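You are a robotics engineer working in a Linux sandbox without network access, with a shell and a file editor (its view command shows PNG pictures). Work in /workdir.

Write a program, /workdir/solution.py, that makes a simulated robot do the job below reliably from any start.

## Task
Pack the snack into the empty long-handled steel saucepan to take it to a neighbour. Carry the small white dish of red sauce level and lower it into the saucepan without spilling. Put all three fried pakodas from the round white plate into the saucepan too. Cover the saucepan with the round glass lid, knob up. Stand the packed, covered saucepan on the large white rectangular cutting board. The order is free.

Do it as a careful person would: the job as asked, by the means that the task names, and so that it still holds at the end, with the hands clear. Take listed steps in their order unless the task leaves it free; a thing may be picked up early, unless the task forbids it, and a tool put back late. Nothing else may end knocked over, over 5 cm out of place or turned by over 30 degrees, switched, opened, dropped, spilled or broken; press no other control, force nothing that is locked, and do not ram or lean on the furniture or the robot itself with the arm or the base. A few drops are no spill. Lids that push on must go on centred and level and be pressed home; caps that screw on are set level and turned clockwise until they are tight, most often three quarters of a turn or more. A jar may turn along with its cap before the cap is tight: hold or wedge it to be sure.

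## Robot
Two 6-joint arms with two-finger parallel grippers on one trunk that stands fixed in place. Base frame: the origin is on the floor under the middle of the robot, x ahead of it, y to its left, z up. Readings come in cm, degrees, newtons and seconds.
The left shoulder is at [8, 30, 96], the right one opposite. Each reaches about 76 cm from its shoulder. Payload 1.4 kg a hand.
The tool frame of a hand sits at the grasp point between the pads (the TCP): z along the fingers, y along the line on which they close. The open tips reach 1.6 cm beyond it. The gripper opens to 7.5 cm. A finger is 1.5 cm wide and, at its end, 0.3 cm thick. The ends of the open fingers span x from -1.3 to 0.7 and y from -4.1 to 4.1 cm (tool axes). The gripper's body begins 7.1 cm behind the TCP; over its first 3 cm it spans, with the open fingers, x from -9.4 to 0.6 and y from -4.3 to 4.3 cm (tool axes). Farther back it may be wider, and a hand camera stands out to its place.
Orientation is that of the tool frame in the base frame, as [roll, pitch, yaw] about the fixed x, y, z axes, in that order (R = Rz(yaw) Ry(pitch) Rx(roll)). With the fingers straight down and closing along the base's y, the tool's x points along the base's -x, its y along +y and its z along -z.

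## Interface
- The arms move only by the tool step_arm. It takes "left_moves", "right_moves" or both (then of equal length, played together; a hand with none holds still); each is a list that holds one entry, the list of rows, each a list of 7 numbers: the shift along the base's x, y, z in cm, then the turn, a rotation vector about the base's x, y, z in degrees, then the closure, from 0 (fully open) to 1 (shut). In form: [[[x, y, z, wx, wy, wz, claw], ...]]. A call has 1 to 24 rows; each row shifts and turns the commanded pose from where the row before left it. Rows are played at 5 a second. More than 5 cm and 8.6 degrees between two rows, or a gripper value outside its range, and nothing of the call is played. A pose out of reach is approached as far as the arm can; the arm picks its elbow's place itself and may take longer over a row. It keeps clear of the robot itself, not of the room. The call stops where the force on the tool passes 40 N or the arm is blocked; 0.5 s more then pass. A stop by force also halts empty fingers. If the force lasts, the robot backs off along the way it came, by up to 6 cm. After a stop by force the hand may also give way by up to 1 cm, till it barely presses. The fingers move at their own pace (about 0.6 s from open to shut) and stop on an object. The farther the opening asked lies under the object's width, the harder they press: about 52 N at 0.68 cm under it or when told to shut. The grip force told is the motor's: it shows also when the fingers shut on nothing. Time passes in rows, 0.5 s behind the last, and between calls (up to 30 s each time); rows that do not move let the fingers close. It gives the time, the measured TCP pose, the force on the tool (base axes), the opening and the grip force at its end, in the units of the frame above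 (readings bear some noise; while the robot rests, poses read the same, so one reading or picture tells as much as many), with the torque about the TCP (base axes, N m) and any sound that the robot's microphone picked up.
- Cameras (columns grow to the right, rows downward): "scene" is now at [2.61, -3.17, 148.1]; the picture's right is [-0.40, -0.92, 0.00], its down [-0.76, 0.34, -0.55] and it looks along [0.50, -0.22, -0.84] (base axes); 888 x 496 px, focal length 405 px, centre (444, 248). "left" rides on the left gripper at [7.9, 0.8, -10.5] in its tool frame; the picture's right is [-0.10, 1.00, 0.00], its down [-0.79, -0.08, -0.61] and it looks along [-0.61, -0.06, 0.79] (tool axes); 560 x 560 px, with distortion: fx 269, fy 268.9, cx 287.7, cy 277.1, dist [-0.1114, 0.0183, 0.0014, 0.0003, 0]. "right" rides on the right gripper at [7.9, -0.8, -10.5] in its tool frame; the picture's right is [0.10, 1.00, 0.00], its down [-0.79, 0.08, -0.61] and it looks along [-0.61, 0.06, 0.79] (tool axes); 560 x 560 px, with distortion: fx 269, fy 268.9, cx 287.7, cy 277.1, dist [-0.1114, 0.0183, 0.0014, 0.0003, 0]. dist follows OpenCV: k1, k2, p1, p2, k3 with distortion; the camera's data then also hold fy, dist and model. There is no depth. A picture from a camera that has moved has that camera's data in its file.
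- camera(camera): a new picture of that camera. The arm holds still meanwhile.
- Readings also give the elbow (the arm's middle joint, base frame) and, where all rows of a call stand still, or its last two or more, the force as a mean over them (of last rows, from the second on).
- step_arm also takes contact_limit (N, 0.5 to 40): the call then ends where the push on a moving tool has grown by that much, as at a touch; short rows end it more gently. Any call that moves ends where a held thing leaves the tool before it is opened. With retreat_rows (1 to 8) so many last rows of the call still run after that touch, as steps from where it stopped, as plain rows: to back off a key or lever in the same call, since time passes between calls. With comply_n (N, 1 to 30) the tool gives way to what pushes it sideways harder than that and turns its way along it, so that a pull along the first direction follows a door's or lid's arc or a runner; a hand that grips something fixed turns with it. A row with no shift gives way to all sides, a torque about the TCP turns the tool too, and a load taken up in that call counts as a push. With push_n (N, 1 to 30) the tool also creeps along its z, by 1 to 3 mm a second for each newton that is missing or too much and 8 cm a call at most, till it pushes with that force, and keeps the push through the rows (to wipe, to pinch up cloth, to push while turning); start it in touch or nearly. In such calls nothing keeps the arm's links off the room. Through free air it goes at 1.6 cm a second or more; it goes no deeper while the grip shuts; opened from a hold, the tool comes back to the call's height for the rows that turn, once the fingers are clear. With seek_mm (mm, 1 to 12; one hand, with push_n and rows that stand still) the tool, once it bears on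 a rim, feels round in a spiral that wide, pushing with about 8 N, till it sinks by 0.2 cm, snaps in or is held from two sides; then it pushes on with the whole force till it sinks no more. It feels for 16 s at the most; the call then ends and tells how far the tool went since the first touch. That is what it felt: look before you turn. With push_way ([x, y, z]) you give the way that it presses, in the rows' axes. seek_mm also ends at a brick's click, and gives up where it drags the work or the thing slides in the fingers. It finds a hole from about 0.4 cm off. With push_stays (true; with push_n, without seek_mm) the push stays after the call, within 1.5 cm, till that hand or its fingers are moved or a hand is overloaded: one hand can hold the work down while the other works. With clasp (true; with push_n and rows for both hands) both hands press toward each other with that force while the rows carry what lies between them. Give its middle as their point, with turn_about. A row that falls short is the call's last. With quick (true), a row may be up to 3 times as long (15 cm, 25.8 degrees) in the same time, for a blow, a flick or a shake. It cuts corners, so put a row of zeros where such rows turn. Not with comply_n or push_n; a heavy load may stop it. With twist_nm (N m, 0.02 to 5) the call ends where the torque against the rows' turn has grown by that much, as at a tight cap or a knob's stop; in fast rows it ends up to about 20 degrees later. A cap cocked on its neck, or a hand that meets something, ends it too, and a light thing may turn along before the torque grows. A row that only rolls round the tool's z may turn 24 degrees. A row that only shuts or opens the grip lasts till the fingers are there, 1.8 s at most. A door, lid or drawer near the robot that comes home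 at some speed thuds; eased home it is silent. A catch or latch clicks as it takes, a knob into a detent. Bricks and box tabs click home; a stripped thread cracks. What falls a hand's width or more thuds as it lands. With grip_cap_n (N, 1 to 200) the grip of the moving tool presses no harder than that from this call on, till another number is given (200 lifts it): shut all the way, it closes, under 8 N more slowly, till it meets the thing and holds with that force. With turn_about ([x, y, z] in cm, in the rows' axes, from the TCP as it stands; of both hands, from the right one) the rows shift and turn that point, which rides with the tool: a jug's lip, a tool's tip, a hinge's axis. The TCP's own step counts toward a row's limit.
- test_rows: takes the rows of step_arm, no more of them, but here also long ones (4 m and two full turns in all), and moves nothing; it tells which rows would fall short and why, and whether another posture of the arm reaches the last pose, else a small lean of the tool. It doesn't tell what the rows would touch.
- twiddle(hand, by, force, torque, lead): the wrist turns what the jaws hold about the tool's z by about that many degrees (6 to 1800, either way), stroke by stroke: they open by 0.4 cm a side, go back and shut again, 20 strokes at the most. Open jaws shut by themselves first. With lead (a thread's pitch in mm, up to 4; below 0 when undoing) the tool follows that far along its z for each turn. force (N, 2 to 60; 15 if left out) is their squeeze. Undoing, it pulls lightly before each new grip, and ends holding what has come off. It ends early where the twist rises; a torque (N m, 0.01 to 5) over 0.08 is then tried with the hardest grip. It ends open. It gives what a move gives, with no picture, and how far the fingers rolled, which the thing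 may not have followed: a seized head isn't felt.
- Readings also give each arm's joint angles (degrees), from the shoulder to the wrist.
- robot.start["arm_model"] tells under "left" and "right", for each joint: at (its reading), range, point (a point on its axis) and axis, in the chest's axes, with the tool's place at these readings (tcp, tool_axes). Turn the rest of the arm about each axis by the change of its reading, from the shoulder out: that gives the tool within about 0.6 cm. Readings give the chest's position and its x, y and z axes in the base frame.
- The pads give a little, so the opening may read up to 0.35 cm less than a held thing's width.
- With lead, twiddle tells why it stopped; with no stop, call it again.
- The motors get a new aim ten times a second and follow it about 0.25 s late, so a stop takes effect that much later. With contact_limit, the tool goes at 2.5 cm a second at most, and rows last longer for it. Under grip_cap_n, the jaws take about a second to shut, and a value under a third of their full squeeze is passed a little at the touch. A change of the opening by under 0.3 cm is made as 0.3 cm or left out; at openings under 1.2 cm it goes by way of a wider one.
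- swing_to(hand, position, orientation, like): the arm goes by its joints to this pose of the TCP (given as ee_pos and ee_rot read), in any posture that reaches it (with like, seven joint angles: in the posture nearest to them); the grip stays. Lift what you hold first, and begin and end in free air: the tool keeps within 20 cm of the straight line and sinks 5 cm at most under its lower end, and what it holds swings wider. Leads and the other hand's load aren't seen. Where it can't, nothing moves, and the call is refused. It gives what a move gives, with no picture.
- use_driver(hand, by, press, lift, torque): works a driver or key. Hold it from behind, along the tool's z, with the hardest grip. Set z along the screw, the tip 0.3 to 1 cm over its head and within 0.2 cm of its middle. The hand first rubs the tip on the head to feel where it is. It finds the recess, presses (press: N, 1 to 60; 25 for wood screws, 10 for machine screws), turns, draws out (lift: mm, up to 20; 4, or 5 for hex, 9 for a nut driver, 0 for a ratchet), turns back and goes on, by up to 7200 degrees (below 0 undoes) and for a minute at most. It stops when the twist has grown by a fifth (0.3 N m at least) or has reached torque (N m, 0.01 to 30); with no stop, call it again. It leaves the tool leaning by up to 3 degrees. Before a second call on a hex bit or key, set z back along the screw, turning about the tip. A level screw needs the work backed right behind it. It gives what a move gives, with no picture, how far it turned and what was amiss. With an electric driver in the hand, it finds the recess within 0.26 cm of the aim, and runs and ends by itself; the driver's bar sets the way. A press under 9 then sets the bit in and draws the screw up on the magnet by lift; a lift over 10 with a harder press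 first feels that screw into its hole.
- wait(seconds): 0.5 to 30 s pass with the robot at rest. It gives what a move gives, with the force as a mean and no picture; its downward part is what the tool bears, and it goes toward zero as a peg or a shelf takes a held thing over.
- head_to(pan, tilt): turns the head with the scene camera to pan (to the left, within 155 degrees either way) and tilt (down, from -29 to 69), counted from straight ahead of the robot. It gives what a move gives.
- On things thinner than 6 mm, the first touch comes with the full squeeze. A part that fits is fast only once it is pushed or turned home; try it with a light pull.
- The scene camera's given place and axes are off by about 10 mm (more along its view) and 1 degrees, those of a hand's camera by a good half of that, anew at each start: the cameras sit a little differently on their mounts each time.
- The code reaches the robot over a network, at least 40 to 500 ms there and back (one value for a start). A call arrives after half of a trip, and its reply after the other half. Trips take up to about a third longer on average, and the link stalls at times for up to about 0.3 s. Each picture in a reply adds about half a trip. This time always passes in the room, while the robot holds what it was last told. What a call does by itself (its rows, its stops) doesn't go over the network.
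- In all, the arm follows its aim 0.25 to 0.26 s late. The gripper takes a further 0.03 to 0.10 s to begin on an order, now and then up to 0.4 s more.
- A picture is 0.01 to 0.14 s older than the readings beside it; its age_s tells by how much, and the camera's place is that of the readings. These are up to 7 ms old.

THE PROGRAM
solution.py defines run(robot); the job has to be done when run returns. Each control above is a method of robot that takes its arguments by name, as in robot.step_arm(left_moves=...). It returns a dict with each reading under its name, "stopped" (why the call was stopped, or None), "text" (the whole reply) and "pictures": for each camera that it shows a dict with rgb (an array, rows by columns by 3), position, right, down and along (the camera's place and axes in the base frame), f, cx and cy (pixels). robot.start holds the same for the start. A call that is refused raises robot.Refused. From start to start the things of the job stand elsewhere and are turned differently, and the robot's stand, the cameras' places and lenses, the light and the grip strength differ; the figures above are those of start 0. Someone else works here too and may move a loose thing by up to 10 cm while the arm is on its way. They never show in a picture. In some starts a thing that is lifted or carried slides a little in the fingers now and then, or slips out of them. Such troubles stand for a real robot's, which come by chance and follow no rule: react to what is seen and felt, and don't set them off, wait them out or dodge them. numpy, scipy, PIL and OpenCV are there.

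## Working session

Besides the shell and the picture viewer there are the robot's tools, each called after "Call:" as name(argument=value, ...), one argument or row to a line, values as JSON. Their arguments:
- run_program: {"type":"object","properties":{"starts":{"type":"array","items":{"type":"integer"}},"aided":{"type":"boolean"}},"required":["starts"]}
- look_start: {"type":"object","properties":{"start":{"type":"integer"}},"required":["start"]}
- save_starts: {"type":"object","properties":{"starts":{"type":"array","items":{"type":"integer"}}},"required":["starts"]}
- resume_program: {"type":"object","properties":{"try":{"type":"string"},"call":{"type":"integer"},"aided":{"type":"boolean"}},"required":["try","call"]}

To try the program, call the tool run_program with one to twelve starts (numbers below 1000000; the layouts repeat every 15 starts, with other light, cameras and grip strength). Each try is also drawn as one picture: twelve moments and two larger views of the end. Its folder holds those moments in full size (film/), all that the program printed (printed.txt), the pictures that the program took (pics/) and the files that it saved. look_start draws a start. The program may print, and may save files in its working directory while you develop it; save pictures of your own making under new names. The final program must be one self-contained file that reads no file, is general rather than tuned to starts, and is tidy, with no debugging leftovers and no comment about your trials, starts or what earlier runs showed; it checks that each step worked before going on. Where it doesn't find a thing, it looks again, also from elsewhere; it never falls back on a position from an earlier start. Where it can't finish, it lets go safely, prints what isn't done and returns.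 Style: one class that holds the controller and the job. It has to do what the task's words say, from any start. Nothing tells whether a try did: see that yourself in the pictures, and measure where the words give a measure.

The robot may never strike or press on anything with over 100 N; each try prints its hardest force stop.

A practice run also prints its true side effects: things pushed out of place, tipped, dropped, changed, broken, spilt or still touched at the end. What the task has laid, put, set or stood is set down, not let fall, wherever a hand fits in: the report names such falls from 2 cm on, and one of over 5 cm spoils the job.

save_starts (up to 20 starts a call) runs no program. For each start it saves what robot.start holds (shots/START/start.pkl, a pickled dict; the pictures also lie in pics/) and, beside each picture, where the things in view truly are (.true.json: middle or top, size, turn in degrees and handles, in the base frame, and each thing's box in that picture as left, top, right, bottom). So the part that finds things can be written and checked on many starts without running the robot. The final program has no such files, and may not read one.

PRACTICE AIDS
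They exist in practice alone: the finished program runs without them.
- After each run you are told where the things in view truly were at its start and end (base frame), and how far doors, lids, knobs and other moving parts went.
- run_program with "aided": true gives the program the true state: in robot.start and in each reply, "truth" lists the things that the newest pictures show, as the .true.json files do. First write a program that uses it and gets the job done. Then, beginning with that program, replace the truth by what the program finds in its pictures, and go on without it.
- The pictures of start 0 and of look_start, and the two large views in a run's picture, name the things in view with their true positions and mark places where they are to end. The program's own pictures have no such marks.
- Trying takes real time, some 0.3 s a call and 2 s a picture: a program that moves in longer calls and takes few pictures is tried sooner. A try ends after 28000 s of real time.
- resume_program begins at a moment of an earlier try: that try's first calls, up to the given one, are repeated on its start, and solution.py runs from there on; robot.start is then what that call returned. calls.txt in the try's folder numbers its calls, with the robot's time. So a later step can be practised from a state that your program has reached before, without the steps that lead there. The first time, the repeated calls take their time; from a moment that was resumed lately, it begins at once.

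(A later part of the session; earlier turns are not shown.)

```bash
cd /workdir/dev; cat p1a_geom.py p1c_pics.py
```

```text
"""Pack the sauce dish and the pakodas into the saucepan, stand it on the board and cover it.

Lengths are in cm and angles in radians unless a name or a comment says otherwise.
"""
from types import SimpleNamespace

import cv2
import numpy as np
from scipy.fft import fft2, ifft2, next_fast_len
from scipy.ndimage import gaussian_filter1d, map_coordinates, maximum_filter
from scipy.optimize import least_squares
from scipy.spatial.transform import Rotation

HANDS = ("left", "right")
SIDE = {"left": 1, "right": -1}
JOINTS = [0, 1, 3, 4, 5, 6]
UP = np.array([0.0, 0.0, 1.0])
DOWNWARD = np.diag([-1.0, 1.0, -1.0])
DEG = np.pi / 180

# Radius of each round thing's rim and the rim's height over its foot.
RIMS = {"pan": (8.92, 9.55), "dish": (4.27, 2.95), "plate": (9.96, 1.9), "lid": (9.0, 1.0), "board": (13.0, 1.1)}
DISH_INSIDE, SAUCE_RADIUS, SAUCE_DEPTH = 3.86, 3.57, 1.15
COUNTER_HEIGHT = 87.0
BOARD_SIZE = np.array([26.0, 38.0])
PAN_INSIDE, PAN_FLOOR, HANDLE_END, HANDLE_DROP = 8.0, 0.35, 25.5, 0.8
PLATE_FLOOR = 0.6
PAKODA_RADIUS, PAKODA_MIDDLE = 1.7, 1.25
BATTER = 0.12
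PAKODA_IN_HAND = np.array([0.0, 0.0, 1.0])
KNOB_OVER_RIM, LID_ON_PAN = 4.1, 8.6

# How a wall is pinched: its radius at the fingertips, their depth under the rim, the depth at
# which the inner finger bears, and the wall's outward lean.
PINCHES = {"dish": SimpleNamespace(radius=3.9, depth=1.0, bearing=0.1, flare=10 * DEG),
           "pan": SimpleNamespace(radius=8.1, depth=3.0, bearing=0.8, flare=11 * DEG)}
# For each grip: the opening and the height of the approach, the squeeze (N), the openings at
# which the thing counts as held, how far the jaws open to let go, and the way per row of a carry.
GRIPS = {"dish": SimpleNamespace(gap=2.2, height=2.8, force=60, widths=(0.14, 0.9), parting=1.3, pace=1.3, room=1.0),
         "pan": SimpleNamespace(gap=4.0, height=4.6, force=60, widths=(0.4, 1.4), parting=2.6, pace=1.3, room=2.5),
         "lid": SimpleNamespace(gap=7.0, height=3.0, force=60, widths=(3.3, 4.5), parting=2.8, pace=2.0, room=1.0),
         "pakoda": SimpleNamespace(gap=5.4, height=3.5, force=4, widths=(1.9, 4.4), parting=0.8, pace=2.5)}
HOVER, PACKING_DISTANCE = 2.3, 48.0
TURNS = np.arange(-120, 121, 8) * DEG

# Sections through a finger: tool z, tool x of its slanted edge, and its thickness.
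FINGER = np.array([[1.6, -0.9, 0.3], [0, -2.4, 0.65], [-1.8, -4.1, 1.3], [-2.8, -5.3, 1.7],
                   [-3.6, -6.6, 2.05], [-4.6, -9.4, 2.45], [-6.4, -9.4, 2.7]])
FINGERTIP = np.array([0.7, 0.0, 1.6])
# Corners of the left hand's fingers in the tool frame with the jaws shut, and the way each
# moves as they open: the two tips, the two outer heels and the end of the rack.
FINGER_CORNERS = np.array([[0.65, 0.17, 1.6], [0.65, -0.17, 1.6], [0.41, 2.53, -6.6],
                           [0.73, -2.39, -6.08], [0.64, -3.39, -6.36]])
FINGER_SIDES = np.array([1, -1, 1, -1, 1])

# Layout of the estimated state: joint offsets, the head camera's error, the counter's height,
# the places of the things, and the part of a hand's pose error that is new in every picture.
STATE = {"left": np.arange(0, 6), "right": np.arange(6, 12), "scene": np.arange(12, 18),
         "counter": np.arange(18, 19), "pan": np.arange(19, 21), "dish": np.arange(21, 23),
         "plate": np.arange(23, 25), "lid": np.arange(25, 27), "play": np.arange(27, 33),
         "board": np.arange(33, 36)}
STATE_SIZE = 36
PLAY = np.array([0.15, 0.15, 0.2, 0.5 * DEG, 0.5 * DEG, 0.3 * DEG])


class Setback(Exception):
    """A step went wrong in a way that may be put right by looking again and repeating it."""


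def needed(plan, name):
    if plan is None:
        raise Setback(f"there is no way to carry the {name} to its place")
    return plan


# ---------------------------------------------------------------------------- geometry

def grid(*ranges):
    return [part.ravel() for part in np.meshgrid(*ranges, indexing="ij")]


def degrees(first, last, step):
    return np.arange(first, last + step / 2, step) * DEG


def turn(vectors):
    """Rotation matrices of rotation vectors."""
    vectors = np.asarray(vectors, float)
    if vectors.ndim == 1:
        return cv2.Rodrigues(vectors)[0]
    return Rotation.from_rotvec(vectors.reshape(-1, 3)).as_matrix().reshape(vectors.shape + (3,))


def turns(axes, *angles):
    """Rotation matrices of turns about these axes, each carried along by the turns before it."""
    angles = np.stack(np.broadcast_arrays(*angles), -1)
    return Rotation.from_euler(axes, angles.reshape(-1, 3)).as_matrix().reshape(angles.shape + (3,))


def turn_between(start, end):
    """Rotation vectors, in base axes, that take orientations to others."""
    change = end @ np.swapaxes(start, -1, -2)
    return Rotation.from_matrix(change.reshape(-1, 3, 3)).as_rotvec().reshape(change.shape[:-1])


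def nearest_rotation(matrix):
    u, _, vt = np.linalg.svd(np.asarray(matrix, float))
    return u @ vt


def heading(angle):
    return np.stack([np.cos(angle), np.sin(angle), np.zeros(np.shape(angle))], -1)


def bearing(vector):
    return np.arctan2(vector[..., 1], vector[..., 0])


def wrap(angle):
    return (angle + np.pi) % (2 * np.pi) - np.pi


def flat(vector):
    return np.hypot(vector[..., 0], vector[..., 1])


def length(vector):
    return np.linalg.norm(vector, axis=-1)


def at_height(point, z):
    return np.array([point[0], point[1], z])


def placed(points, position, rot):
    """Points of a body at one pose or at many."""
    return position[..., None, :] + points @ np.swapaxes(rot, -1, -2)


def leaning(azimuth, tilt, roll=0.0):
    """Tool orientation: fingers down, rolled about the vertical, then leaned toward an azimuth."""
    return turns("ZYZ", azimuth, -tilt, roll) @ DOWNWARD


def carried(position, rot, start, end, angle):
    """The tool pose after what it holds has gone from one place to another, turning about the vertical."""
    spin = turns("ZYZ", angle, 0, 0)
    return end + (spin @ (position - start)[..., None])[..., 0], spin @ rot


def between(positions, rots, steps):
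    """Poses along paths that run straight from key pose to key pose."""
    if steps == 1 or positions.shape[1] == 1:
        return positions, rots
    shares = np.arange(steps)[:, None] / steps
    inner = positions[:, :-1, None] + shares * np.diff(positions, axis=1)[:, :, None]
    turned = turn(shares * turn_between(rots[:, :-1], rots[:, 1:])[:, :, None]) @ rots[:, :-1, None]
    return (np.hstack([inner.reshape(len(rots), -1, 3), positions[:, -1:]]),
            np.hstack([turned.reshape(len(rots), -1, 3, 3), rots[:, -1:]]))


def circle(radius, count=72):
    return radius * heading(np.linspace(0, 2 * np.pi, count, endpoint=False))


def pinch_pose(name, rim, azimuth, side, tilt):
    """The tool pose that pinches the left (side 1) or right (-1) wall of a vessel, with the
    fingers flat on the wall and leaning toward an azimuth."""
    pinch = PINCHES[name]
    rise, width = pinch.depth - pinch.bearing, FINGERTIP[0] - FINGER[0, 1]
    front = np.minimum(rise / np.tan(tilt),
                       width * np.cos(tilt) + (rise - width * np.sin(tilt)) * np.tan(43 * DEG - tilt))
    ahead = np.asarray((rise * np.tan(tilt) - front) / 2)[..., None] * heading(azimuth)
    rot = turns("ZXY", azimuth, -side * pinch.flare, -tilt) @ DOWNWARD
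    return rim + pinch.radius * heading(azimuth + side * np.pi / 2) + ahead - pinch.depth * UP - rot @ FINGERTIP, rot


# ---------------------------------------------------------------------------- arms

def read_arm(model, chest):
    axes = np.array(model["axis"], float)[JOINTS]
    axes /= length(axes)[:, None]
    points = np.array(model["point"])[JOINTS] + chest
    tcp, tool = np.array(model["tcp"]) + chest, nearest_rotation(np.array(model["tool_axes"]).T)
    wrist = points[5] + axes[5] * ((points[4] - points[5]) @ axes[5])
    return SimpleNamespace(at=np.array(model["at"])[JOINTS] * DEG, limits=np.array(model["range"])[JOINTS] * DEG,
                           points=points, axes=axes, tcp=tcp, tool=tool, wrist=(tcp - wrist) @ tool,
                           links=length(np.diff([*points[1:4], wrist], axis=0)))


def forward(arm, joints):
    """Tool position, tool orientation and Jacobian at these joint angles."""
    rot, shift, axes, points = np.eye(3), np.zeros(3), [], []
    for axis, point, angle in zip(arm.axes, arm.points, joints - arm.at):
        axes.append(rot @ axis)
        points.append(rot @ point + shift)
        rot = rot @ turn(axis * angle)
        shift = points[-1] - rot @ point
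    tcp = rot @ arm.tcp + shift
    return tcp, rot @ arm.tool, np.hstack([np.cross(axes, tcp - np.array(points)), axes]).T


def inverse(arm, position, rot, joints):
    """Joint angles nearest to a tool pose, and by how much they miss it."""
    scale = np.array([1, 1, 1, 20, 20, 20.0])
    for _ in range(40):
        tcp, tool, jacobian = forward(arm, joints)
        miss = scale * np.r_[position - tcp, turn_between(tool, rot)]
        if length(miss) < 0.01:
            break
        jacobian = jacobian * scale[:, None]
        step = np.linalg.solve(jacobian.T @ jacobian + np.eye(6), jacobian.T @ miss)
        moved = np.clip(joints + step * min(1, 0.5 / np.abs(step).max()), *arm.limits.T)
        if np.abs(moved - joints).max() < 1e-4:
            break
        joints = moved
    return joints, length(miss)


def posture(arm, position, rot):
    """For tool poses: the distance from shoulder to wrist, and the wrist's pitch, yaw and roll."""
    upper, fore, short = arm.links
    wrist = position - rot @ arm.wrist - arm.points[0]
    out = heading(bearing(wrist))
    along = rot[..., 2]
    lean = np.arctan2((along * out).sum(-1), -along[..., 2])
    shoulder = arm.points[1] - arm.points[0]
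    ahead = flat(wrist) - flat(shoulder) - short * np.sin(lean)
    above = wrist[..., 2] - shoulder[2] + short * np.cos(lean)
    span = np.hypot(ahead, above)
    slope = np.arctan2(above, ahead) - np.arccos(np.clip((fore ** 2 + span ** 2 - upper ** 2) / (2 * fore * span), -1, 1))
    across = out * np.cos(lean)[..., None] + UP * np.sin(lean)[..., None]
    return (span, slope - lean, np.arcsin(np.clip(np.cross(out, along)[..., 2], -1, 1)),
            np.arccos(np.clip(-(rot[..., 0] * across).sum(-1), -1, 1)))


def reach_to_spare(arm, offsets, position, rot):
    """How far tool poses lie inside the range in which the arm moves steadily, with the elbow
    well bent and the wrist off its stops; 5 degrees at the wrist count as a centimetre."""
    upper, fore, _ = arm.links
    span, pitch, yaw, roll = posture(arm, position, rot)
    known_span, known_pitch = posture(arm, arm.tcp, arm.tool)[:2]
    known_bend = np.arccos((known_span ** 2 - upper ** 2 - fore ** 2) / (2 * upper * fore))
    least_bend = max(known_bend - arm.at[2] + offsets[2] + 37 * DEG, 16 * DEG)
    longest = np.sqrt(upper ** 2 + fore ** 2 + 2 * upper * fore * np.cos(least_bend))
    pitch = pitch - known_pitch + arm.at[3] - offsets[3]
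    wrist = np.min([arm.limits[3, 1] - np.abs(pitch), 75 * DEG - np.abs(yaw), arm.limits[5, 1] - 3 * DEG - roll], axis=0)
    return np.min([longest - span, span - 24, wrist / (5 * DEG) - 1], axis=0)


# ---------------------------------------------------------------------------- clearance

def spaced(first, last, spacing):
    return np.linspace(first, last, int(np.ceil(abs(last - first) / spacing)) + 1)


def hand_points(gap, mount, spacing):
    """Points on the outside of the fingers, the gripper's body and its camera, in the tool frame."""
    points = []
    for z in np.r_[spaced(1.6, -4.6, spacing), -6.4]:
        edge, thick = (np.interp(-z, -FINGER[:, 0], FINGER[:, k]) for k in (1, 2))
        for x in spaced(FINGERTIP[0], edge, spacing):
            y = gap / 2 + (thick if z < -4.5 else np.interp(x, [edge, edge / 2], [min(thick, 0.6), thick]))
            points += [[x, y, z], [x, -y, z]]
    points += [[x, y, -7.1] for x in spaced(-9.4, 0.6, spacing) for y in (-4.3, 4.3)]
    points += [[x, y, z] for x, z in ((-9.4, -6.4), (0.6, -7.1), (-1.3, -16)) for y in spaced(-4.3, 4.3, spacing)]
    points += [[x, 0, -11.5] for x in spaced(-1, 7, spacing)]
    camera = np.stack(grid([-1.3, 0, 1.3], [-1.3, 1.3], [0, -1.3, -2.6]), 1) @ mount.axes + mount.position
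    return np.vstack([points, camera])


def thing_points(name, handle=0.0):
    """Points on the outside of a thing, from the middle of its rim or, for a pakoda, from its own."""
    if name == "pakoda":
        return np.vstack([circle(PAKODA_RADIUS, 12), -PAKODA_MIDDLE * UP])
    radius, height = RIMS[name]
    points = np.vstack([circle(radius, 24), circle(2.3 if name == "dish" else 8.2, 24) - height * UP])
    if name == "pan":
        points = np.vstack([points, np.outer(spaced(11, HANDLE_END, 2), heading(handle)) - 1.5 * UP])
    return points


def upright(middle, radius, top, hollow=-np.inf, end=None):
    """An obstacle that stands on the counter: a disc, a ring, or a bar from its middle to an end."""
    return SimpleNamespace(middle=middle[:2], radius=radius, top=top, hollow=hollow,
                           run=None if end is None else (end - middle)[:2])


def clearance(points, obstacles, enough=3.5):
    """The least distance of a body's points from the obstacles; negative where they overlap."""
    def radial(x, y):
        x, y = x - float(thing.middle[0]), y - float(thing.middle[1])
        if thing.run is not None:
            run_x, run_y = map(float, thing.run)
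            share = np.clip((x * run_x + y * run_y) / (run_x ** 2 + run_y ** 2), 0, 1)
            x, y = x - share * run_x, y - share * run_y
        return np.sqrt(x * x + y * y)

    x, y, z = np.moveaxis(points.reshape(-1, *points.shape[-2:]), 2, 0).astype(np.float32, order="C")
    middle_x, middle_y, lowest = x.mean(axis=1), y.mean(axis=1), z.min(axis=1)
    size = np.sqrt((x - middle_x[:, None]) ** 2 + (y - middle_y[:, None]) ** 2).max(axis=1)
    least = np.full(len(x), enough)
    for thing in obstacles:
        near = np.maximum(radial(middle_x, middle_y) - size - thing.radius, lowest - thing.top) < least
        if near.any():
            away, over = radial(x[near], y[near]), z[near] - float(thing.top)
            aside = np.maximum(thing.hollow - away, away - thing.radius)
            distance = np.sqrt(np.maximum(aside, 0) ** 2 + np.maximum(over, 0) ** 2) + np.minimum(np.maximum(aside, over), 0)
            least[near] = np.minimum(least[near], distance.min(axis=1))
    return least.reshape(points.shape[:-2])


# ---------------------------------------------------------------------------- pictures

def read_picture(picture):
    """A picture with its camera's data, and images in which the sauce and the batter stand out bright."""
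    rgb = cv2.GaussianBlur(picture["rgb"].astype(np.float32), (0, 0), 0.8)
    grey = rgb.mean(axis=2)
    white = np.percentile(grey, 98)
    cast = np.median(rgb[(grey > 0.7 * white) & (grey <= 0.95 * white)], axis=0)
    red, green, blue = np.moveaxis(rgb * cast.mean() / cast, 2, 0)
    sauce = 150 * np.maximum(red - green - np.maximum(green - blue, 0), 0) / (red + 40)
    batter = (np.minimum(red, green) - blue - np.maximum(red - 1.25 * green, 0)) / (green + 40)
    return SimpleNamespace(rgb=picture["rgb"], grey=grey, white=white, hidden=np.zeros(grey.shape, bool),
                           coloured={"dish": sauce, "pakoda": batter},
                           position=np.array(picture["position"], float),
                           axes=nearest_rotation([picture[k] for k in ("right", "down", "along")]),
                           focal=np.array([picture["f"], picture.get("fy", picture["f"])], float),
                           centre=np.array([picture["cx"], picture["cy"]], float),
                           lens=np.array(picture.get("dist", np.zeros(5)), float))


def to_pixels(view, points):
    """Pixels of points given in the camera's own axes."""
    depth = np.maximum(points[..., 2], 1e-2)
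    x, y = points[..., 0] / depth, points[..., 1] / depth
    k1, k2, p1, p2, k3 = view.lens
    r2 = np.minimum(x * x + y * y, 4.0)
    gain = 1 + r2 * (k1 + r2 * (k2 + r2 * k3))
    return view.centre + view.focal * np.stack([x * gain + 2 * p1 * x * y + p2 * (r2 + 2 * x * x),
                                                y * gain + 2 * p2 * x * y + p1 * (r2 + 2 * y * y)], -1)


def project(view, points):
    return to_pixels(view, (points - view.position) @ view.axes.T)


def visible(view, pixels):
    size = np.array(view.grey.shape[::-1])
    index = np.clip(pixels, 0, size - 1).round().astype(int)
    inside = ((pixels > 2) & (pixels < size - 3)).all(axis=-1)
    return inside & ~view.hidden[index[..., 1], index[..., 0]]


def sample(image, pixels):
    return map_coordinates(image, [pixels[..., 1], pixels[..., 0]], order=1, mode="nearest")


def plan_view(view, name, middle, half, cell):
    """A thing's image as seen from straight above, on the level plane through a point."""
    count = next_fast_len(int(2 * half / cell))
    steps = (np.arange(count) - count / 2) * cell
    points = middle + np.stack(np.meshgrid(steps, steps, [0.0], indexing="ij"), -1)[:, :, 0]
    pixels = project(view, points)
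    image = cv2.remap(view.coloured.get(name, view.grey), np.clip(pixels, -9, 2000).astype(np.float32), None,
                      cv2.INTER_LINEAR, borderMode=cv2.BORDER_REPLICATE)
    return SimpleNamespace(points=points, image=image, cell=cell, seen=visible(view, pixels))


def silhouette(name, eye, yaw=0.0):
    """The anticlockwise outline of a thing seen from a point, both relative to the middle of its rim.
    For the dish it is the outline of the sauce, as far as the rim leaves that in view."""
    if name == "board":
        sides = heading(yaw + np.repeat(np.arange(4), 18) * np.pi / 2)
        out, along = np.repeat(np.tile([BOARD_SIZE, BOARD_SIZE[::-1]], (2, 1)), 18, axis=0).T[..., None] / 2
        points = sides * out + np.cross(UP, sides) * (along - 2) * np.tile(np.linspace(-1, 1, 18), 4)[:, None]
        return points - RIMS[name][1] * UP * (((eye - points) * sides).sum(axis=1) > 0)[:, None]
    if name == "dish":
        points = circle(SAUCE_RADIUS) - SAUCE_DEPTH * UP
        points = points + (eye - points) * SAUCE_DEPTH / (max(eye[2], 0.5) + SAUCE_DEPTH)
        return points * np.minimum(1, DISH_INSIDE / flat(points))[:, None]
    return circle(RIMS[name][0])


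def outline_responses(plan, outlines):
    """For each outline, how well the edges of a plan view run along it when it lies at each cell."""
    down, across = np.gradient(cv2.GaussianBlur(plan.image, (0, 0), 0.25 / plan.cell), plan.cell)
    spectrum = fft2((down + 1j * across) ** 2 * plan.seen / (down ** 2 + across ** 2 + 20 ** 2))
    responses = []
    for outline in outlines:
        normals = -np.exp(2j * bearing(np.roll(outline, -1, axis=0) - np.roll(outline, 1, axis=0)))
        kernel = np.zeros(spectrum.shape, np.complex64)
        np.add.at(kernel, tuple(np.round(outline[:, :2] / plan.cell).astype(int).T), normals / len(outline))
        responses.append(ifft2(spectrum * fft2(kernel).conj()).real)
    return np.array(responses)


def peaks(response, spacing, least):
    """The cells of a response's local maxima, the highest first."""
    cells = np.argwhere((response == maximum_filter(response, spacing)) & (response > least))
    return [tuple(cell) for cell in cells[np.argsort(-response[tuple(cells.T)])]]


def find_edges(view, name, pixels, span):
    """For each point of an outline: its outward normal, the offset of the nearby edge from bright
    to dark along it, whether that edge is clear, and whether the place is in view. Before
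    something white, steel may be the darker side."""
    tangent = np.roll(pixels, -1, axis=0) - np.roll(pixels, 1, axis=0)
    normal = np.stack([-tangent[:, 1], tangent[:, 0]], 1) / (flat(tangent)[:, None] + 1e-9)
    offsets = np.arange(-span, span + 0.01, 0.5)
    line = pixels[:, None] + offsets[:, None] * normal[:, None]
    image = view.coloured.get(name, view.grey)
    step = sample(image, line - 0.75 * normal[:, None]) - sample(image, line + 0.75 * normal[:, None])
    if name in ("pan", "lid"):
        beyond = np.min([sample(image, line + out * normal[:, None]) for out in (1.5, 4, 7)], axis=0)
        step = np.where(beyond > 0.62 * view.white, np.abs(step), step)
    best = (step * (1 - 0.3 * (offsets / span) ** 2)).argmax(axis=1)
    inner = np.clip(best, 1, len(offsets) - 2)
    before, at, after = (step[np.arange(len(pixels)), inner + k] for k in (-1, 0, 1))
    offset = offsets[inner] + 0.25 * np.clip((before - after) / (before - 2 * at + after - 1e-9), -2, 2)
    in_view = visible(view, line).all(axis=1)
    return normal, offset, in_view & (at > 5) & (best == inner), in_view


def fit_outline(view, name, outline, guess, mean, cov, free, spans):
    """Fit the free values of a state with a Gaussian prior, so that outline(state), a closed row
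    of points in camera axes, lies on the picture's edges."""
    state = guess.copy()
    for span in spans:
        pixels = to_pixels(view, outline(state))
        normal, offset, clear, in_view = find_edges(view, name, pixels, span)
        slopes = np.zeros((len(pixels), len(state)))
        for k in free:
            nudged = state.copy()
            nudged[k] += 1e-4
            slopes[:, k] = ((to_pixels(view, outline(nudged)) - pixels) * normal).sum(axis=1) / 1e-4
        rest, prior = offset, np.linalg.inv(cov)
        for scale in (span / 2, span / 3, span / 4, span / 5):
            weight = clear / (1 + (rest / scale) ** 2) ** 2 / max(1.0, span / 3) ** 2
            information = prior + slopes.T @ (weight[:, None] * slopes)
            step = np.linalg.solve(information, slopes.T @ (weight * offset) + prior @ (mean - state))
            rest = offset - slopes @ step
        state = state + step
    on_edge = clear & (np.abs(rest) < 1.2)
    return SimpleNamespace(state=state, cov=np.linalg.inv(information), support=on_edge.mean(),
                           match=on_edge.sum() / max(in_view.sum(), 1))


def looks_like(view, name, rim):
    """Whether what lies inside a rim at this place looks like the thing of that name."""
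    def inside(image, *shares):
        pixels = project(view, rim + np.vstack([circle(RIMS[name][0] * share, 36) for share in shares]))
        pixels = pixels[visible(view, pixels)]
        return sample(image, pixels) if len(pixels) > 10 else np.array([np.nan])

    if name == "dish":
        return np.percentile(inside(view.coloured[name], 0.2, 0.4, 0.6), 70) > 35
    low, middle = np.percentile(inside(view.grey, 0.45, 0.6, 0.75, 0.82), [20, 50]) / view.white
    if name == "lid":
        return middle < 0.8 * np.median(inside(view.grey, 0.94)) / view.white
    if name == "pan":
        return low < 0.7 and middle > 0.2
    return low > 0.6


def handle_scores(view, rim):
    """For each whole degree round the saucepan, how clearly a pair of edges runs outward there."""
    angles, radii = degrees(0, 359, 1), np.linspace(11.5, HANDLE_END - 1.5, 24)[:, None, None]
    offsets = np.arange(0.4, 1.9, 0.25)[:, None, None, None]
    edges = []
    for side in (-1, 1):
        aside = offsets * heading(angles + side * np.pi / 2)
        pixels = project(view, rim - HANDLE_DROP * UP + radii * heading(angles) + aside)
        grey, seen = sample(view.grey, pixels), visible(view, pixels)
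        step = (grey[2:] - grey[:-2]) * (seen[2:] & seen[:-2])
        step = np.abs(np.median(step.reshape(-1, 3, 8, 360), axis=2)).max(axis=0)
        edges.append(step / (step + 15))
    return gaussian_filter1d(np.minimum(*edges).mean(axis=0), 1.5, mode="wrap")


def find_pakodas(view, middle, radius):
    """The middles of the pakodas that lie within a radius of a point, at that point's height."""
    plan = plan_view(view, "pakoda", middle, radius + 4, 0.15)
    batter = ((plan.image > BATTER) & plan.seen).astype(np.float32)
    batter = cv2.morphologyEx(batter, cv2.MORPH_CLOSE, np.ones((5, 5)))
    response = cv2.GaussianBlur(batter, (0, 0), 0.9 / plan.cell) * (flat(plan.points - middle) < radius + 1)
    found = []
    for cell in peaks(response, int(2.4 / plan.cell), 0.5):
        if flat(plan.points[cell] - middle) < radius and all(flat(plan.points[cell] - other) > 2.4 for other in found):
            found.append(plan.points[cell])
    return found


def gripper_outline(view):
    """The dark gripper against a bright background: its mask and its contour."""
    large = cv2.resize(view.rgb.max(axis=2).astype(np.float32), None, fx=4, fy=4, interpolation=cv2.INTER_CUBIC)
    dark = cv2.morphologyEx((large < 100).astype(np.uint8), cv2.MORPH_OPEN, np.ones((7, 7)))
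    labels = cv2.connectedComponents(dark)[1]
    body = (labels == labels[int(0.9 * len(labels)), labels.shape[1] // 2]).astype(np.uint8)
    contour = max(cv2.findContours(body, cv2.RETR_EXTERNAL, cv2.CHAIN_APPROX_NONE)[0], key=len)
    return body[2::4, 2::4], contour[:, 0] / 4 - 0.375


def fit_mount(view, side, gap, position, axes):
    """The hand camera's true place and axes in the tool frame, from the corners of the fingers."""
    corners = (FINGER_CORNERS + np.outer(FINGER_SIDES, [0, gap / 2, 0])) * [1, side, 1]
    ways = np.array([[0, -1], [0, -1], [1, 0], [-1, 0], [-0.7, -0.7]]) * [side, 1]
    contour = gripper_outline(view)[1]

    def expected(x):
        return to_pixels(view, (corners - position - x[:3] @ axes) @ (turn(x[3:]) @ axes).T)

    x = np.zeros(6)
    for windows in ([45, 45, 70, 70, 0], [12, 12, 20, 20, 14]):
        found, weight = expected(x), np.zeros((5, 1))
        for k, window in enumerate(windows):
            near = contour[flat(contour - found[k]) < window]
            if len(near):
                reach = near @ ways[k]
                found[k], weight[k] = near[reach > reach.max() - 0.6].mean(axis=0), 2 if k < 2 else 1
        fit = least_squares(lambda x: np.r_[(weight * (expected(x) - found)).ravel(),
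                                            x / [0.35, 0.35, 0.8, 0.007, 0.007, 0.007]], x, loss="soft_l1")
        x = fit.x
    good = weight.all() and np.sort(np.abs(fit.fun[:10]))[-3] < 1.5
    return SimpleNamespace(position=position + x[:3] @ axes, axes=turn(x[3:]) @ axes, good=good)
```

```bash
cd /workdir/dev; cat p2_core.py p3_move.py
```

```text
class SnackPacker:
    """The controller of both arms and the job that they do."""

    def __init__(self, robot):
        self.robot = robot
        self.reading = robot.start
        chest = np.array(robot.start["chest position"], float)
        self.arm = {hand: read_arm(robot.start["arm_model"][hand], chest) for hand in HANDS}
        self.claw = dict.fromkeys(HANDS, 0.0)
        self.mount = {}
        self.base = dict.fromkeys(RIMS, 0.0)
        self.handle = 0.0
        self.loose, self.packed = [], []
        self.held = None
        self.state = np.zeros(STATE_SIZE)
        self.state[STATE["counter"]] = COUNTER_HEIGHT
        self.cov = np.eye(STATE_SIZE)
        self.forget("scene", [0.8, 0.8, 1.5, DEG, DEG, DEG])
        self.forget("counter", 0.5)
        for name in RIMS:
            self.forget(name, 30.0)
        for hand in HANDS:
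            arm = self.arm[hand]
            working = inverse(arm, arm.points[1] + [46, 0, 0], leaning(0, 25 * DEG), arm.at)[0]
            shift = forward(arm, working)[2][:3] / 0.5
            self.cov[np.ix_(STATE[hand], STATE[hand])] = np.linalg.inv(np.eye(6) / (3.5 * DEG) ** 2 + shift.T @ shift)

    # ------------------------------------------------------------------------ estimates

    def forget(self, name, spread):
        """Make a part of the state as uncertain as given, and independent of the rest."""
        index = STATE[name]
        self.cov[index, :] = self.cov[:, index] = 0
        self.cov[index, index] = np.square(spread)

    @property
    def counter(self):
        return self.state[STATE["counter"]][0]

    def rim(self, name, state=None):
        """The middle of a thing's rim."""
        state = self.state if state is None else state
        return np.r_[state[STATE[name][:2]], state[STATE["counter"]] + self.base[name] + RIMS[name][1]]

    @property
    def pan_floor(self):
        return self.counter + self.base["pan"] + PAN_FLOOR

    def place_of(self, name):
        """The middle of a thing's rim, or of the pakoda whose turn it is."""
        return self.loose[0] if name == "pakoda" else self.rim(name)

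    def board_axes(self):
        """The directions of the board's depth, away from the robot, and of its width."""
        yaw = self.state[STATE["board"]][2]
        return heading(yaw), heading(yaw + np.pi / 2)

    def on_board(self, points):
        """How far points lie inside the board's edges."""
        return (BOARD_SIZE / 2 - np.abs((points - self.rim("board")) @ np.array(self.board_axes()).T)).min(axis=-1)

    def in_pan(self, point):
        return bool(flat(point - self.rim("pan")) < PAN_INSIDE - 1)

    def joints(self, hand):
        return np.array(self.reading[hand + "_joint angles"])[JOINTS] * DEG

    def read_pose(self, hand):
        return (np.array(self.reading[hand + "_ee_pos"], float),
                Rotation.from_euler("xyz", self.reading[hand + "_ee_rot"], degrees=True).as_matrix())

    def exact_joints(self, hand):
        """The joint readings, refined by the finer reading of the tool's pose."""
        return inverse(self.arm[hand], *self.read_pose(hand), self.joints(hand))[0]

    def pose(self, hand):
        """The tool's true pose as far as it is known."""
        return forward(self.arm[hand], self.exact_joints(hand) + self.state[STATE[hand]])[:2]

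    def in_reach(self, points):
        return np.min([flat(points - arm.points[1]) for arm in self.arm.values()], axis=0) < 78

    def gap(self, hand):
        return self.reading[hand + "_finger_gap"]

    # ------------------------------------------------------------------------ seeing

    def picture(self, camera):
        view = read_picture(self.robot.camera(camera=camera)["pictures"][camera])
        view.camera, view.given = camera, (view.position, view.axes)
        if camera in self.mount:
            view.joints = self.exact_joints(camera)
            view.hidden = self.gripper_mask(camera)
        if camera in self.mount or camera == "scene":
            self.forget("play", PLAY)
            self.state[STATE["play"]] = 0
            view.position, view.axes = self.camera_pose(view, self.state)
        if self.held:
            points = (placed(self.held.points, *self.pose(self.held.hand)) - view.position) @ view.axes.T
            pixels = np.clip(to_pixels(view, points[points[:, 2] > 0.5]), -3000, 3000).astype(np.int32)
            shape = cv2.fillConvexPoly(np.zeros(view.grey.shape, np.uint8), cv2.convexHull(pixels), 1)
            view.hidden = view.hidden | (cv2.dilate(shape, np.ones((9, 9))) > 0)
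        return view

    def camera_pose(self, view, state):
        error = state[STATE[view.camera]]
        if view.camera == "scene":
            position, axes = view.given
            return position + error[:3] @ axes, turn(error[3:]) @ axes
        tcp, tool, _ = forward(self.arm[view.camera], view.joints + error)
        play, mount = state[STATE["play"]], self.mount[view.camera]
        tool = turn(play[3:]) @ tool
        return tcp + play[:3] + tool @ mount.position, mount.axes @ tool.T

    def gripper_mask(self, hand):
        """The pixels that the hand's own gripper hides at its present opening."""
        masks = self.mount[hand].masks
        nearest = min(masks, key=lambda gap: abs(gap - self.gap(hand)))
        width = 5 + 2 * int(12 * abs(nearest - self.gap(hand)))
        return cv2.dilate(masks[nearest], np.ones((5, width))) > 0

    def calibrate_mount(self, hand):
        """Fit the hand camera's mount to a picture of the open fingers; tell whether it fits well."""
        view = self.picture(hand)
        tcp, tool = self.read_pose(hand)
        position, axes = view.given
        mount = fit_mount(view, SIDE[hand], self.gap(hand), (position - tcp) @ tool, axes @ tool)
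        mount.masks = {self.gap(hand): gripper_outline(view)[0]}
        mount.view = view
        view.hidden = cv2.dilate(mount.masks[self.gap(hand)], np.ones((15, 15))) > 0
        self.mount[hand] = mount
        return mount.good

    def candidates(self, view, name, near, within):
        """Values of a thing's state at which its outline shows in a picture, the best first."""
        middle, cell = at_height(near, self.rim(name)[2]), 0.5 if name == "board" else 0.25
        if name == "board":
            shapes = [(silhouette(name, np.zeros(3), yaw), [yaw]) for yaw in degrees(-85, 90, 5)]
        else:
            middle -= SAUCE_DEPTH * UP * (name == "dish")
            radius = SAUCE_RADIUS - 0.2 if name == "dish" else RIMS[name][0]
            shapes = [(circle(radius * scale, 144), []) for scale in (0.92, 0.96, 1.0, 1.04, 1.08)]
        plan = plan_view(view, name, middle, within + flat(shapes[-1][0]).max() + 2, cell)
        responses = outline_responses(plan, [outline for outline, _ in shapes])
        response = responses.max(axis=0) * (flat(plan.points - middle) < within) * self.in_reach(plan.points)
        return [np.r_[plan.points[cell][:2], shapes[responses[:, cell[0], cell[1]].argmax()][1]]
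                for cell in peaks(response, int(2 / plan.cell), 0.08)[:40] if looks_like(view, name, plan.points[cell])]

    def sight(self, view, name, near=None, within=13.0):
        """Find a thing in a picture and update all estimates with it.

        Gives the middle of its rim as it lies relative to that camera, or None if it isn't seen.
        """
        index = STATE[name]
        free = np.r_[STATE[view.camera], STATE["counter"], index, STATE["play"][:6 * (view.camera in HANDS)]]
        spans = (6, 4, 3, 2) if view.camera == "scene" else (12, 8, 5, 3, 3)

        def outline(state):
            position, axes = self.camera_pose(view, state)
            eye = position - self.rim(name, state)
            return (silhouette(name, eye, *state[index[2:]]) - eye) @ axes.T

        loose = self.cov.copy()
        loose[index, :] = loose[:, index] = 0
        loose[index, index] = 100.0
        fits = []
        for place in self.candidates(view, name, self.rim(name) if near is None else near, within)[:4]:
            guess = self.state.copy()
            guess[index] = place
            fits.append(fit_outline(view, name, outline, guess, guess, loose, free, spans))
        view.fits = fits
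        fits = [fit for fit in fits if fit.support > 0.33 and fit.match > 0.5]
        if not fits:
            return None
        fit = max(fits, key=lambda fit: fit.support)
        jump = fit.state[index] - self.state[index]
        spread = (fit.cov + self.cov)[np.ix_(index, index)]
        if flat(jump) < 3 and jump @ np.linalg.solve(spread, jump) < 3 * len(index):
            self.cov[index[:2], index[:2]] += 0.1 ** 2
            fit = fit_outline(view, name, outline, fit.state, self.state, self.cov, free, (3, 3))
        self.state, self.cov = fit.state, fit.cov
        view.fit = fit
        view.position, view.axes = self.camera_pose(view, self.state)
        return self.as_felt(view, self.rim(name))

    def as_felt(self, view, point):
        """Where to send the tool for a point seen in a picture: the hand's play is taken out."""
        if view.camera == "scene":
            return point
        state = self.state.copy()
        state[STATE["play"]] = 0
        position, axes = self.camera_pose(view, state)
        return position + (view.axes @ (point - view.position)) @ axes

    def in_view(self, view, eyes, axes, points):
        """Which points a camera shows from one pose or from many, with the saucepan's wall in the way."""
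        rays = points - eyes[..., None, :]
        seen = visible(view, to_pixels(view, rays @ np.swapaxes(axes, -1, -2)))
        pan = self.rim("pan")
        to_rim = np.clip((points[:, 2] + 0.5 - pan[2]) / np.minimum(rays[..., 2], -0.1), 0, 1)[..., None]
        inside = [flat(points - share * to_rim * rays - pan) < 8.4 for share in np.linspace(0, 1, 5)]
        return seen & (np.all(inside, axis=0) | ~np.any(inside, axis=0))

    def see_pakodas(self, view, known, middle, radius):
        """The pakodas that a picture shows round a point, and those known ones that it can't show."""
        found = [self.as_felt(view, place) for place in find_pakodas(view, middle, radius)]
        return found + [place for place in known if all(flat(place - other) > 2.5 for other in found) and
                        (flat(place - middle) > radius or
                         not self.in_view(view, view.position, view.axes, place + circle(1.3, 6)).all())]

    def find(self, view, name):
        """Where a picture shows a thing, at or near the place where it was; None if it doesn't."""
        if name != "pakoda":
            return self.sight(view, name)
        was = self.loose[0]
        found = self.see_pakodas(view, [], was, 3.0)
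        if not found:
            return None
        self.loose[0] = min(found, key=lambda place: flat(place - was))
        return self.loose[0]

    def sight_all(self, view, first):
        """Find one thing in a picture, then the others that it shows well; gives the place of the first."""
        place = self.find(view, first)
        for name in RIMS:
            outline = self.rim(name) + silhouette(name, view.position - self.rim(name))
            if name != first and self.in_view(view, view.position, view.axes, outline).mean() > 0.75 \
                    and not (self.held and self.held.name == name) and length(view.position - self.rim(name)) < 45:
                self.sight(view, name, within=2.5)
        return place

    # ------------------------------------------------------------------------ planning

    def obstacles(self, *left_out):
        """All that the hands must keep clear of, but for the named parts."""
        def pakodas(places):
            return [upright(place, PAKODA_RADIUS, place[2] + PAKODA_MIDDLE) for place in places]

        pan, plate, lid, board = (self.rim(name) for name in ("pan", "plate", "lid", "board"))
        deep, wide = self.board_axes()
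        things = {
            "counter": [upright(np.zeros(3), 300, self.counter)],
            "robot": [upright(np.array([0, -28, 0]), 12, 150, end=np.array([0, 28, 0]))],
            "clutter": [upright(board + 40 * deep - 90 * wide, 30, self.counter + 8.5, end=board + 40 * deep + 90 * wide)],
            "board": [upright(board - 15 * wide + part * deep, 5, board[2], end=board + 15 * wide + part * deep)
                      for part in (-8.2, 0, 8.2)],
            "plate": [upright(plate, RIMS["plate"][0], plate[2], hollow=8.0)],
            "dish": [upright(self.rim("dish"), RIMS["dish"][0], self.rim("dish")[2])],
            "lid": [upright(lid, RIMS["lid"][0], lid[2] + 1), upright(lid, 6, lid[2] + 2.4)],
            "knob": [upright(lid, 2, lid[2] + KNOB_OVER_RIM + 0.7)],
            "pan": [upright(pan, RIMS["pan"][0], pan[2], hollow=PAN_INSIDE)],
            "handle": [upright(pan + 10.5 * heading(self.handle), 1.4, pan[2], end=pan + HANDLE_END * heading(self.handle))],
            "floors": [upright(plate, 8.0, self.counter + PLATE_FLOOR - 0.5), upright(pan, 8.0, self.pan_floor - 0.5)],
            "pakoda": pakodas(self.loose[:1]), "others": pakodas(self.loose[1:]), "packed": pakodas(self.packed)}
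        return [thing for name, parts in things.items() if name not in left_out for thing in parts]

    def parts(self, name):
        """The obstacles that go along when a thing is carried."""
        if name == "pan":
            return ("pan", "handle", "packed") + ("dish",) * self.in_pan(self.rim("dish"))
        return ("lid", "knob") if name == "lid" else (name,)

    def spare(self, hand, positions, rots):
        return reach_to_spare(self.arm[hand], self.state[STATE[hand]], positions, rots)

    def rate(self, hand, keys, liking, body, obstacles, wanted, least=0.0, overreach=-1.3):
        """Scores of many paths through key poses: the liking for each, less what it lacks in reach
        and in wanted clearance. One that is out of reach, too tight or not among the better ones
        scores -inf."""
        positions = np.stack([np.broadcast_to(position, (len(liking), 3)) for position, _ in keys], 1)
        rots = np.stack([np.broadcast_to(rot, (len(liking), 3, 3)) for _, rot in keys], 1)

        def strain(spare):
            return np.where(spare > overreach, 1.5 * np.maximum(0.8 - spare, 0) ** 2, np.inf)

        scores = liking - strain(self.spare(hand, positions, rots).min(axis=1))
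        for count, steps in ((5000, 1), (400, 5)):
            best = np.argsort(-scores)[:min(count, np.isfinite(scores).sum())]
            scores = np.full(len(liking), -np.inf)
            for first in range(0, len(best), 100):
                part = best[first:first + 100]
                poses = between(positions[part], rots[part], steps)
                room = clearance(placed(body, *poses), obstacles)
                lack = np.maximum(wanted - room, 0) ** 2
                score = liking[part] - 4 * lack.mean(axis=1) - 4 * lack.max(axis=1)
                score -= strain(self.spare(hand, *poses).min(axis=1))
                scores[part] = np.where(room.min(axis=1) > least, score, -np.inf)
        return scores

    def body(self, hand, gap, spacing=2.0):
        points = hand_points(gap, self.mount[hand], spacing)
        return np.vstack([points, self.held.points]) if self.held else points

    def radial(self, hand, point):
        return bearing(point - self.arm[hand].points[0])

    def distance(self, hand, point):
        return flat(point - self.arm[hand].points[1])

    # ------------------------------------------------------------------------ moving

    def play(self, rows, **options):
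        """Play each hand's rows together; tell why they were stopped, if they were."""
        count = max(len(part) for part in rows.values())
        rows = {hand: [[*map(float, row), self.claw[hand]] for row in list(part) + [np.zeros(6)] * (count - len(part))]
                for hand, part in rows.items()}
        for first in range(0, count, 24):
            moves = {hand + "_moves": [part[first:first + 24]] for hand, part in rows.items()}
            self.reading = self.robot.step_arm(**moves, **options)
            self.check_hold()
            if self.reading["stopped"]:
                break
        return self.reading["stopped"]

    def check_hold(self):
        if self.held and self.gap(self.held.hand) < GRIPS[self.held.name].widths[0]:
            name, self.held = self.held.name, None
            raise Setback(f"the {name} slipped out of the fingers")

    def as_read(self, hand, position, rot):
        """The pose that the arm reads when the tool truly is at a pose."""
        arm, offsets = self.arm[hand], self.state[STATE[hand]]
        seed = np.array([arm.axes[0, 2] * self.radial(hand, position), 0.4, 1.2, 0.8, np.pi / 2, 0.0])
        joints, miss = inverse(SimpleNamespace(**{**vars(arm), "at": arm.at - offsets}), position, rot, seed)
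        if miss > 1.5:
            raise Setback(f"the {hand} hand can't reach {np.round(position).tolist()}")
        return forward(arm, joints)[:2]

    def rows_through(self, hand, keys, pace):
        """Rows that take the tool straight from pose to pose, easing off at each."""
        rows, (here, now) = [], self.read_pose(hand)
        for there, then in (self.as_read(hand, *key) for key in keys):
            way = np.r_[there - here, turn_between(now, then) / DEG]
            count = max(length(way[:3]) / pace, length(way[3:]) / min(3.5 * pace, 8.0))
            speeds = np.ones(1) if count < 0.7 else np.r_[0.4, np.ones(int(np.ceil(count - 0.8))), 0.4]
            if count > 0.02:
                rows += list(np.outer(speeds / speeds.sum(), way))
            here, now = there, then
        return rows + [np.zeros(6)]

    def move(self, hand, position, rot, pace=1.5, within=0.3, **options):
        """Move the tool straight to a pose and correct what the soft joints leave over.
        Gives the distance by which it stays short."""
        stops = 0
        for _ in range(4):
            stops += bool(self.play({hand: self.rows_through(hand, [(position, rot)], pace)}, **options))
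            tcp, tool = self.pose(hand)
            if stops > 1 or max(length(position - tcp), 0.2 * length(turn_between(tool, rot)) / DEG) < within:
                break
        return length(position - tcp)

    def travel(self, hand, position, rot):
        """Take the tool to a pose through free air: up and back, across, then out and down."""
        here, now = self.pose(hand)
        level = bool(self.held) and self.held.name != "pakoda"
        rises, backs = [0, 2.5, 5, 8, 11, 14], [0, 3, 7]
        up, back, end_up, end_back, flip = grid(rises, backs, rises, backs, [0] if level else [0, 1])
        first = here + np.outer(up, UP) - np.outer(back, heading(self.radial(hand, here)))
        last = position + np.outer(end_up, UP) - np.outer(end_back, heading(self.radial(hand, position)))
        halfway = turn(turn_between(now, rot) / 2) @ now @ turns("ZYZ", flip * np.pi, 0, 0)
        middle = (first + last) / 2
        bulge = np.maximum(np.minimum(self.distance(hand, first), self.distance(hand, last)) - 3 - self.distance(hand, middle), 0)
        middle += bulge[:, None] * heading(self.radial(hand, middle))
        keys = [(here, now), (first, now), (middle, halfway), (last, rot), (position, rot)]
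        way = length(first - here) + length(last - first) + length(position - last)
        body = self.body(hand, max(self.gap(hand), 7.5 * (1 - self.claw[hand])))
        obstacles = self.obstacles(*self.parts(self.held.name) if self.held else ())
        least = min(clearance(placed(body, here, now), obstacles), 0.2) - 0.2
        liking = -0.04 * way - 3 * flip - 0.1 * (up + end_up) * level - 0.1 * (np.sign(up + back) + np.sign(end_up + end_back))
        scores = self.rate(hand, keys, liking, body, obstacles, 2.5, least, overreach=min(self.spare(hand, here, now), -1) - 0.3)
        best = scores.argmax()
        if np.isinf(scores[best]):
            raise Setback(f"the {hand} hand has no free way")
        keys = [(first[best], now)] + [(middle[best], halfway[best])] * bool(flip[best] or bulge[best])
        keys += [(last[best], rot), (position, rot)]
        stopped = self.play({hand: self.rows_through(hand, keys, GRIPS[self.held.name].pace if self.held else 4.0)})
        if stopped:
            raise Setback(f"the {hand} hand was stopped on its way: {stopped}")

    def move_both(self, poses):
        return self.play({hand: self.rows_through(hand, [pose], 4.0) for hand, pose in poses.items()})

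    def set_gap(self, hand, gap, force=200):
        """Open or close the jaws to a width, pressing no harder than a force."""
        self.claw[hand] = float(np.clip(1 - gap / 7.5, 0, 1))
        self.play({hand: [np.zeros(6)] * 3}, grip_cap_n=force)

    def park_pose(self, hand):
        side = SIDE[hand]
        return np.array([20.0, side * 54.0, self.counter + 19]), leaning(side * 55 * DEG, 30 * DEG)

    def park(self, *hands):
        for hand in hands:
            if length(self.pose(hand)[0] - self.park_pose(hand)[0]) > 5:
                self.travel(hand, *self.park_pose(hand))
```

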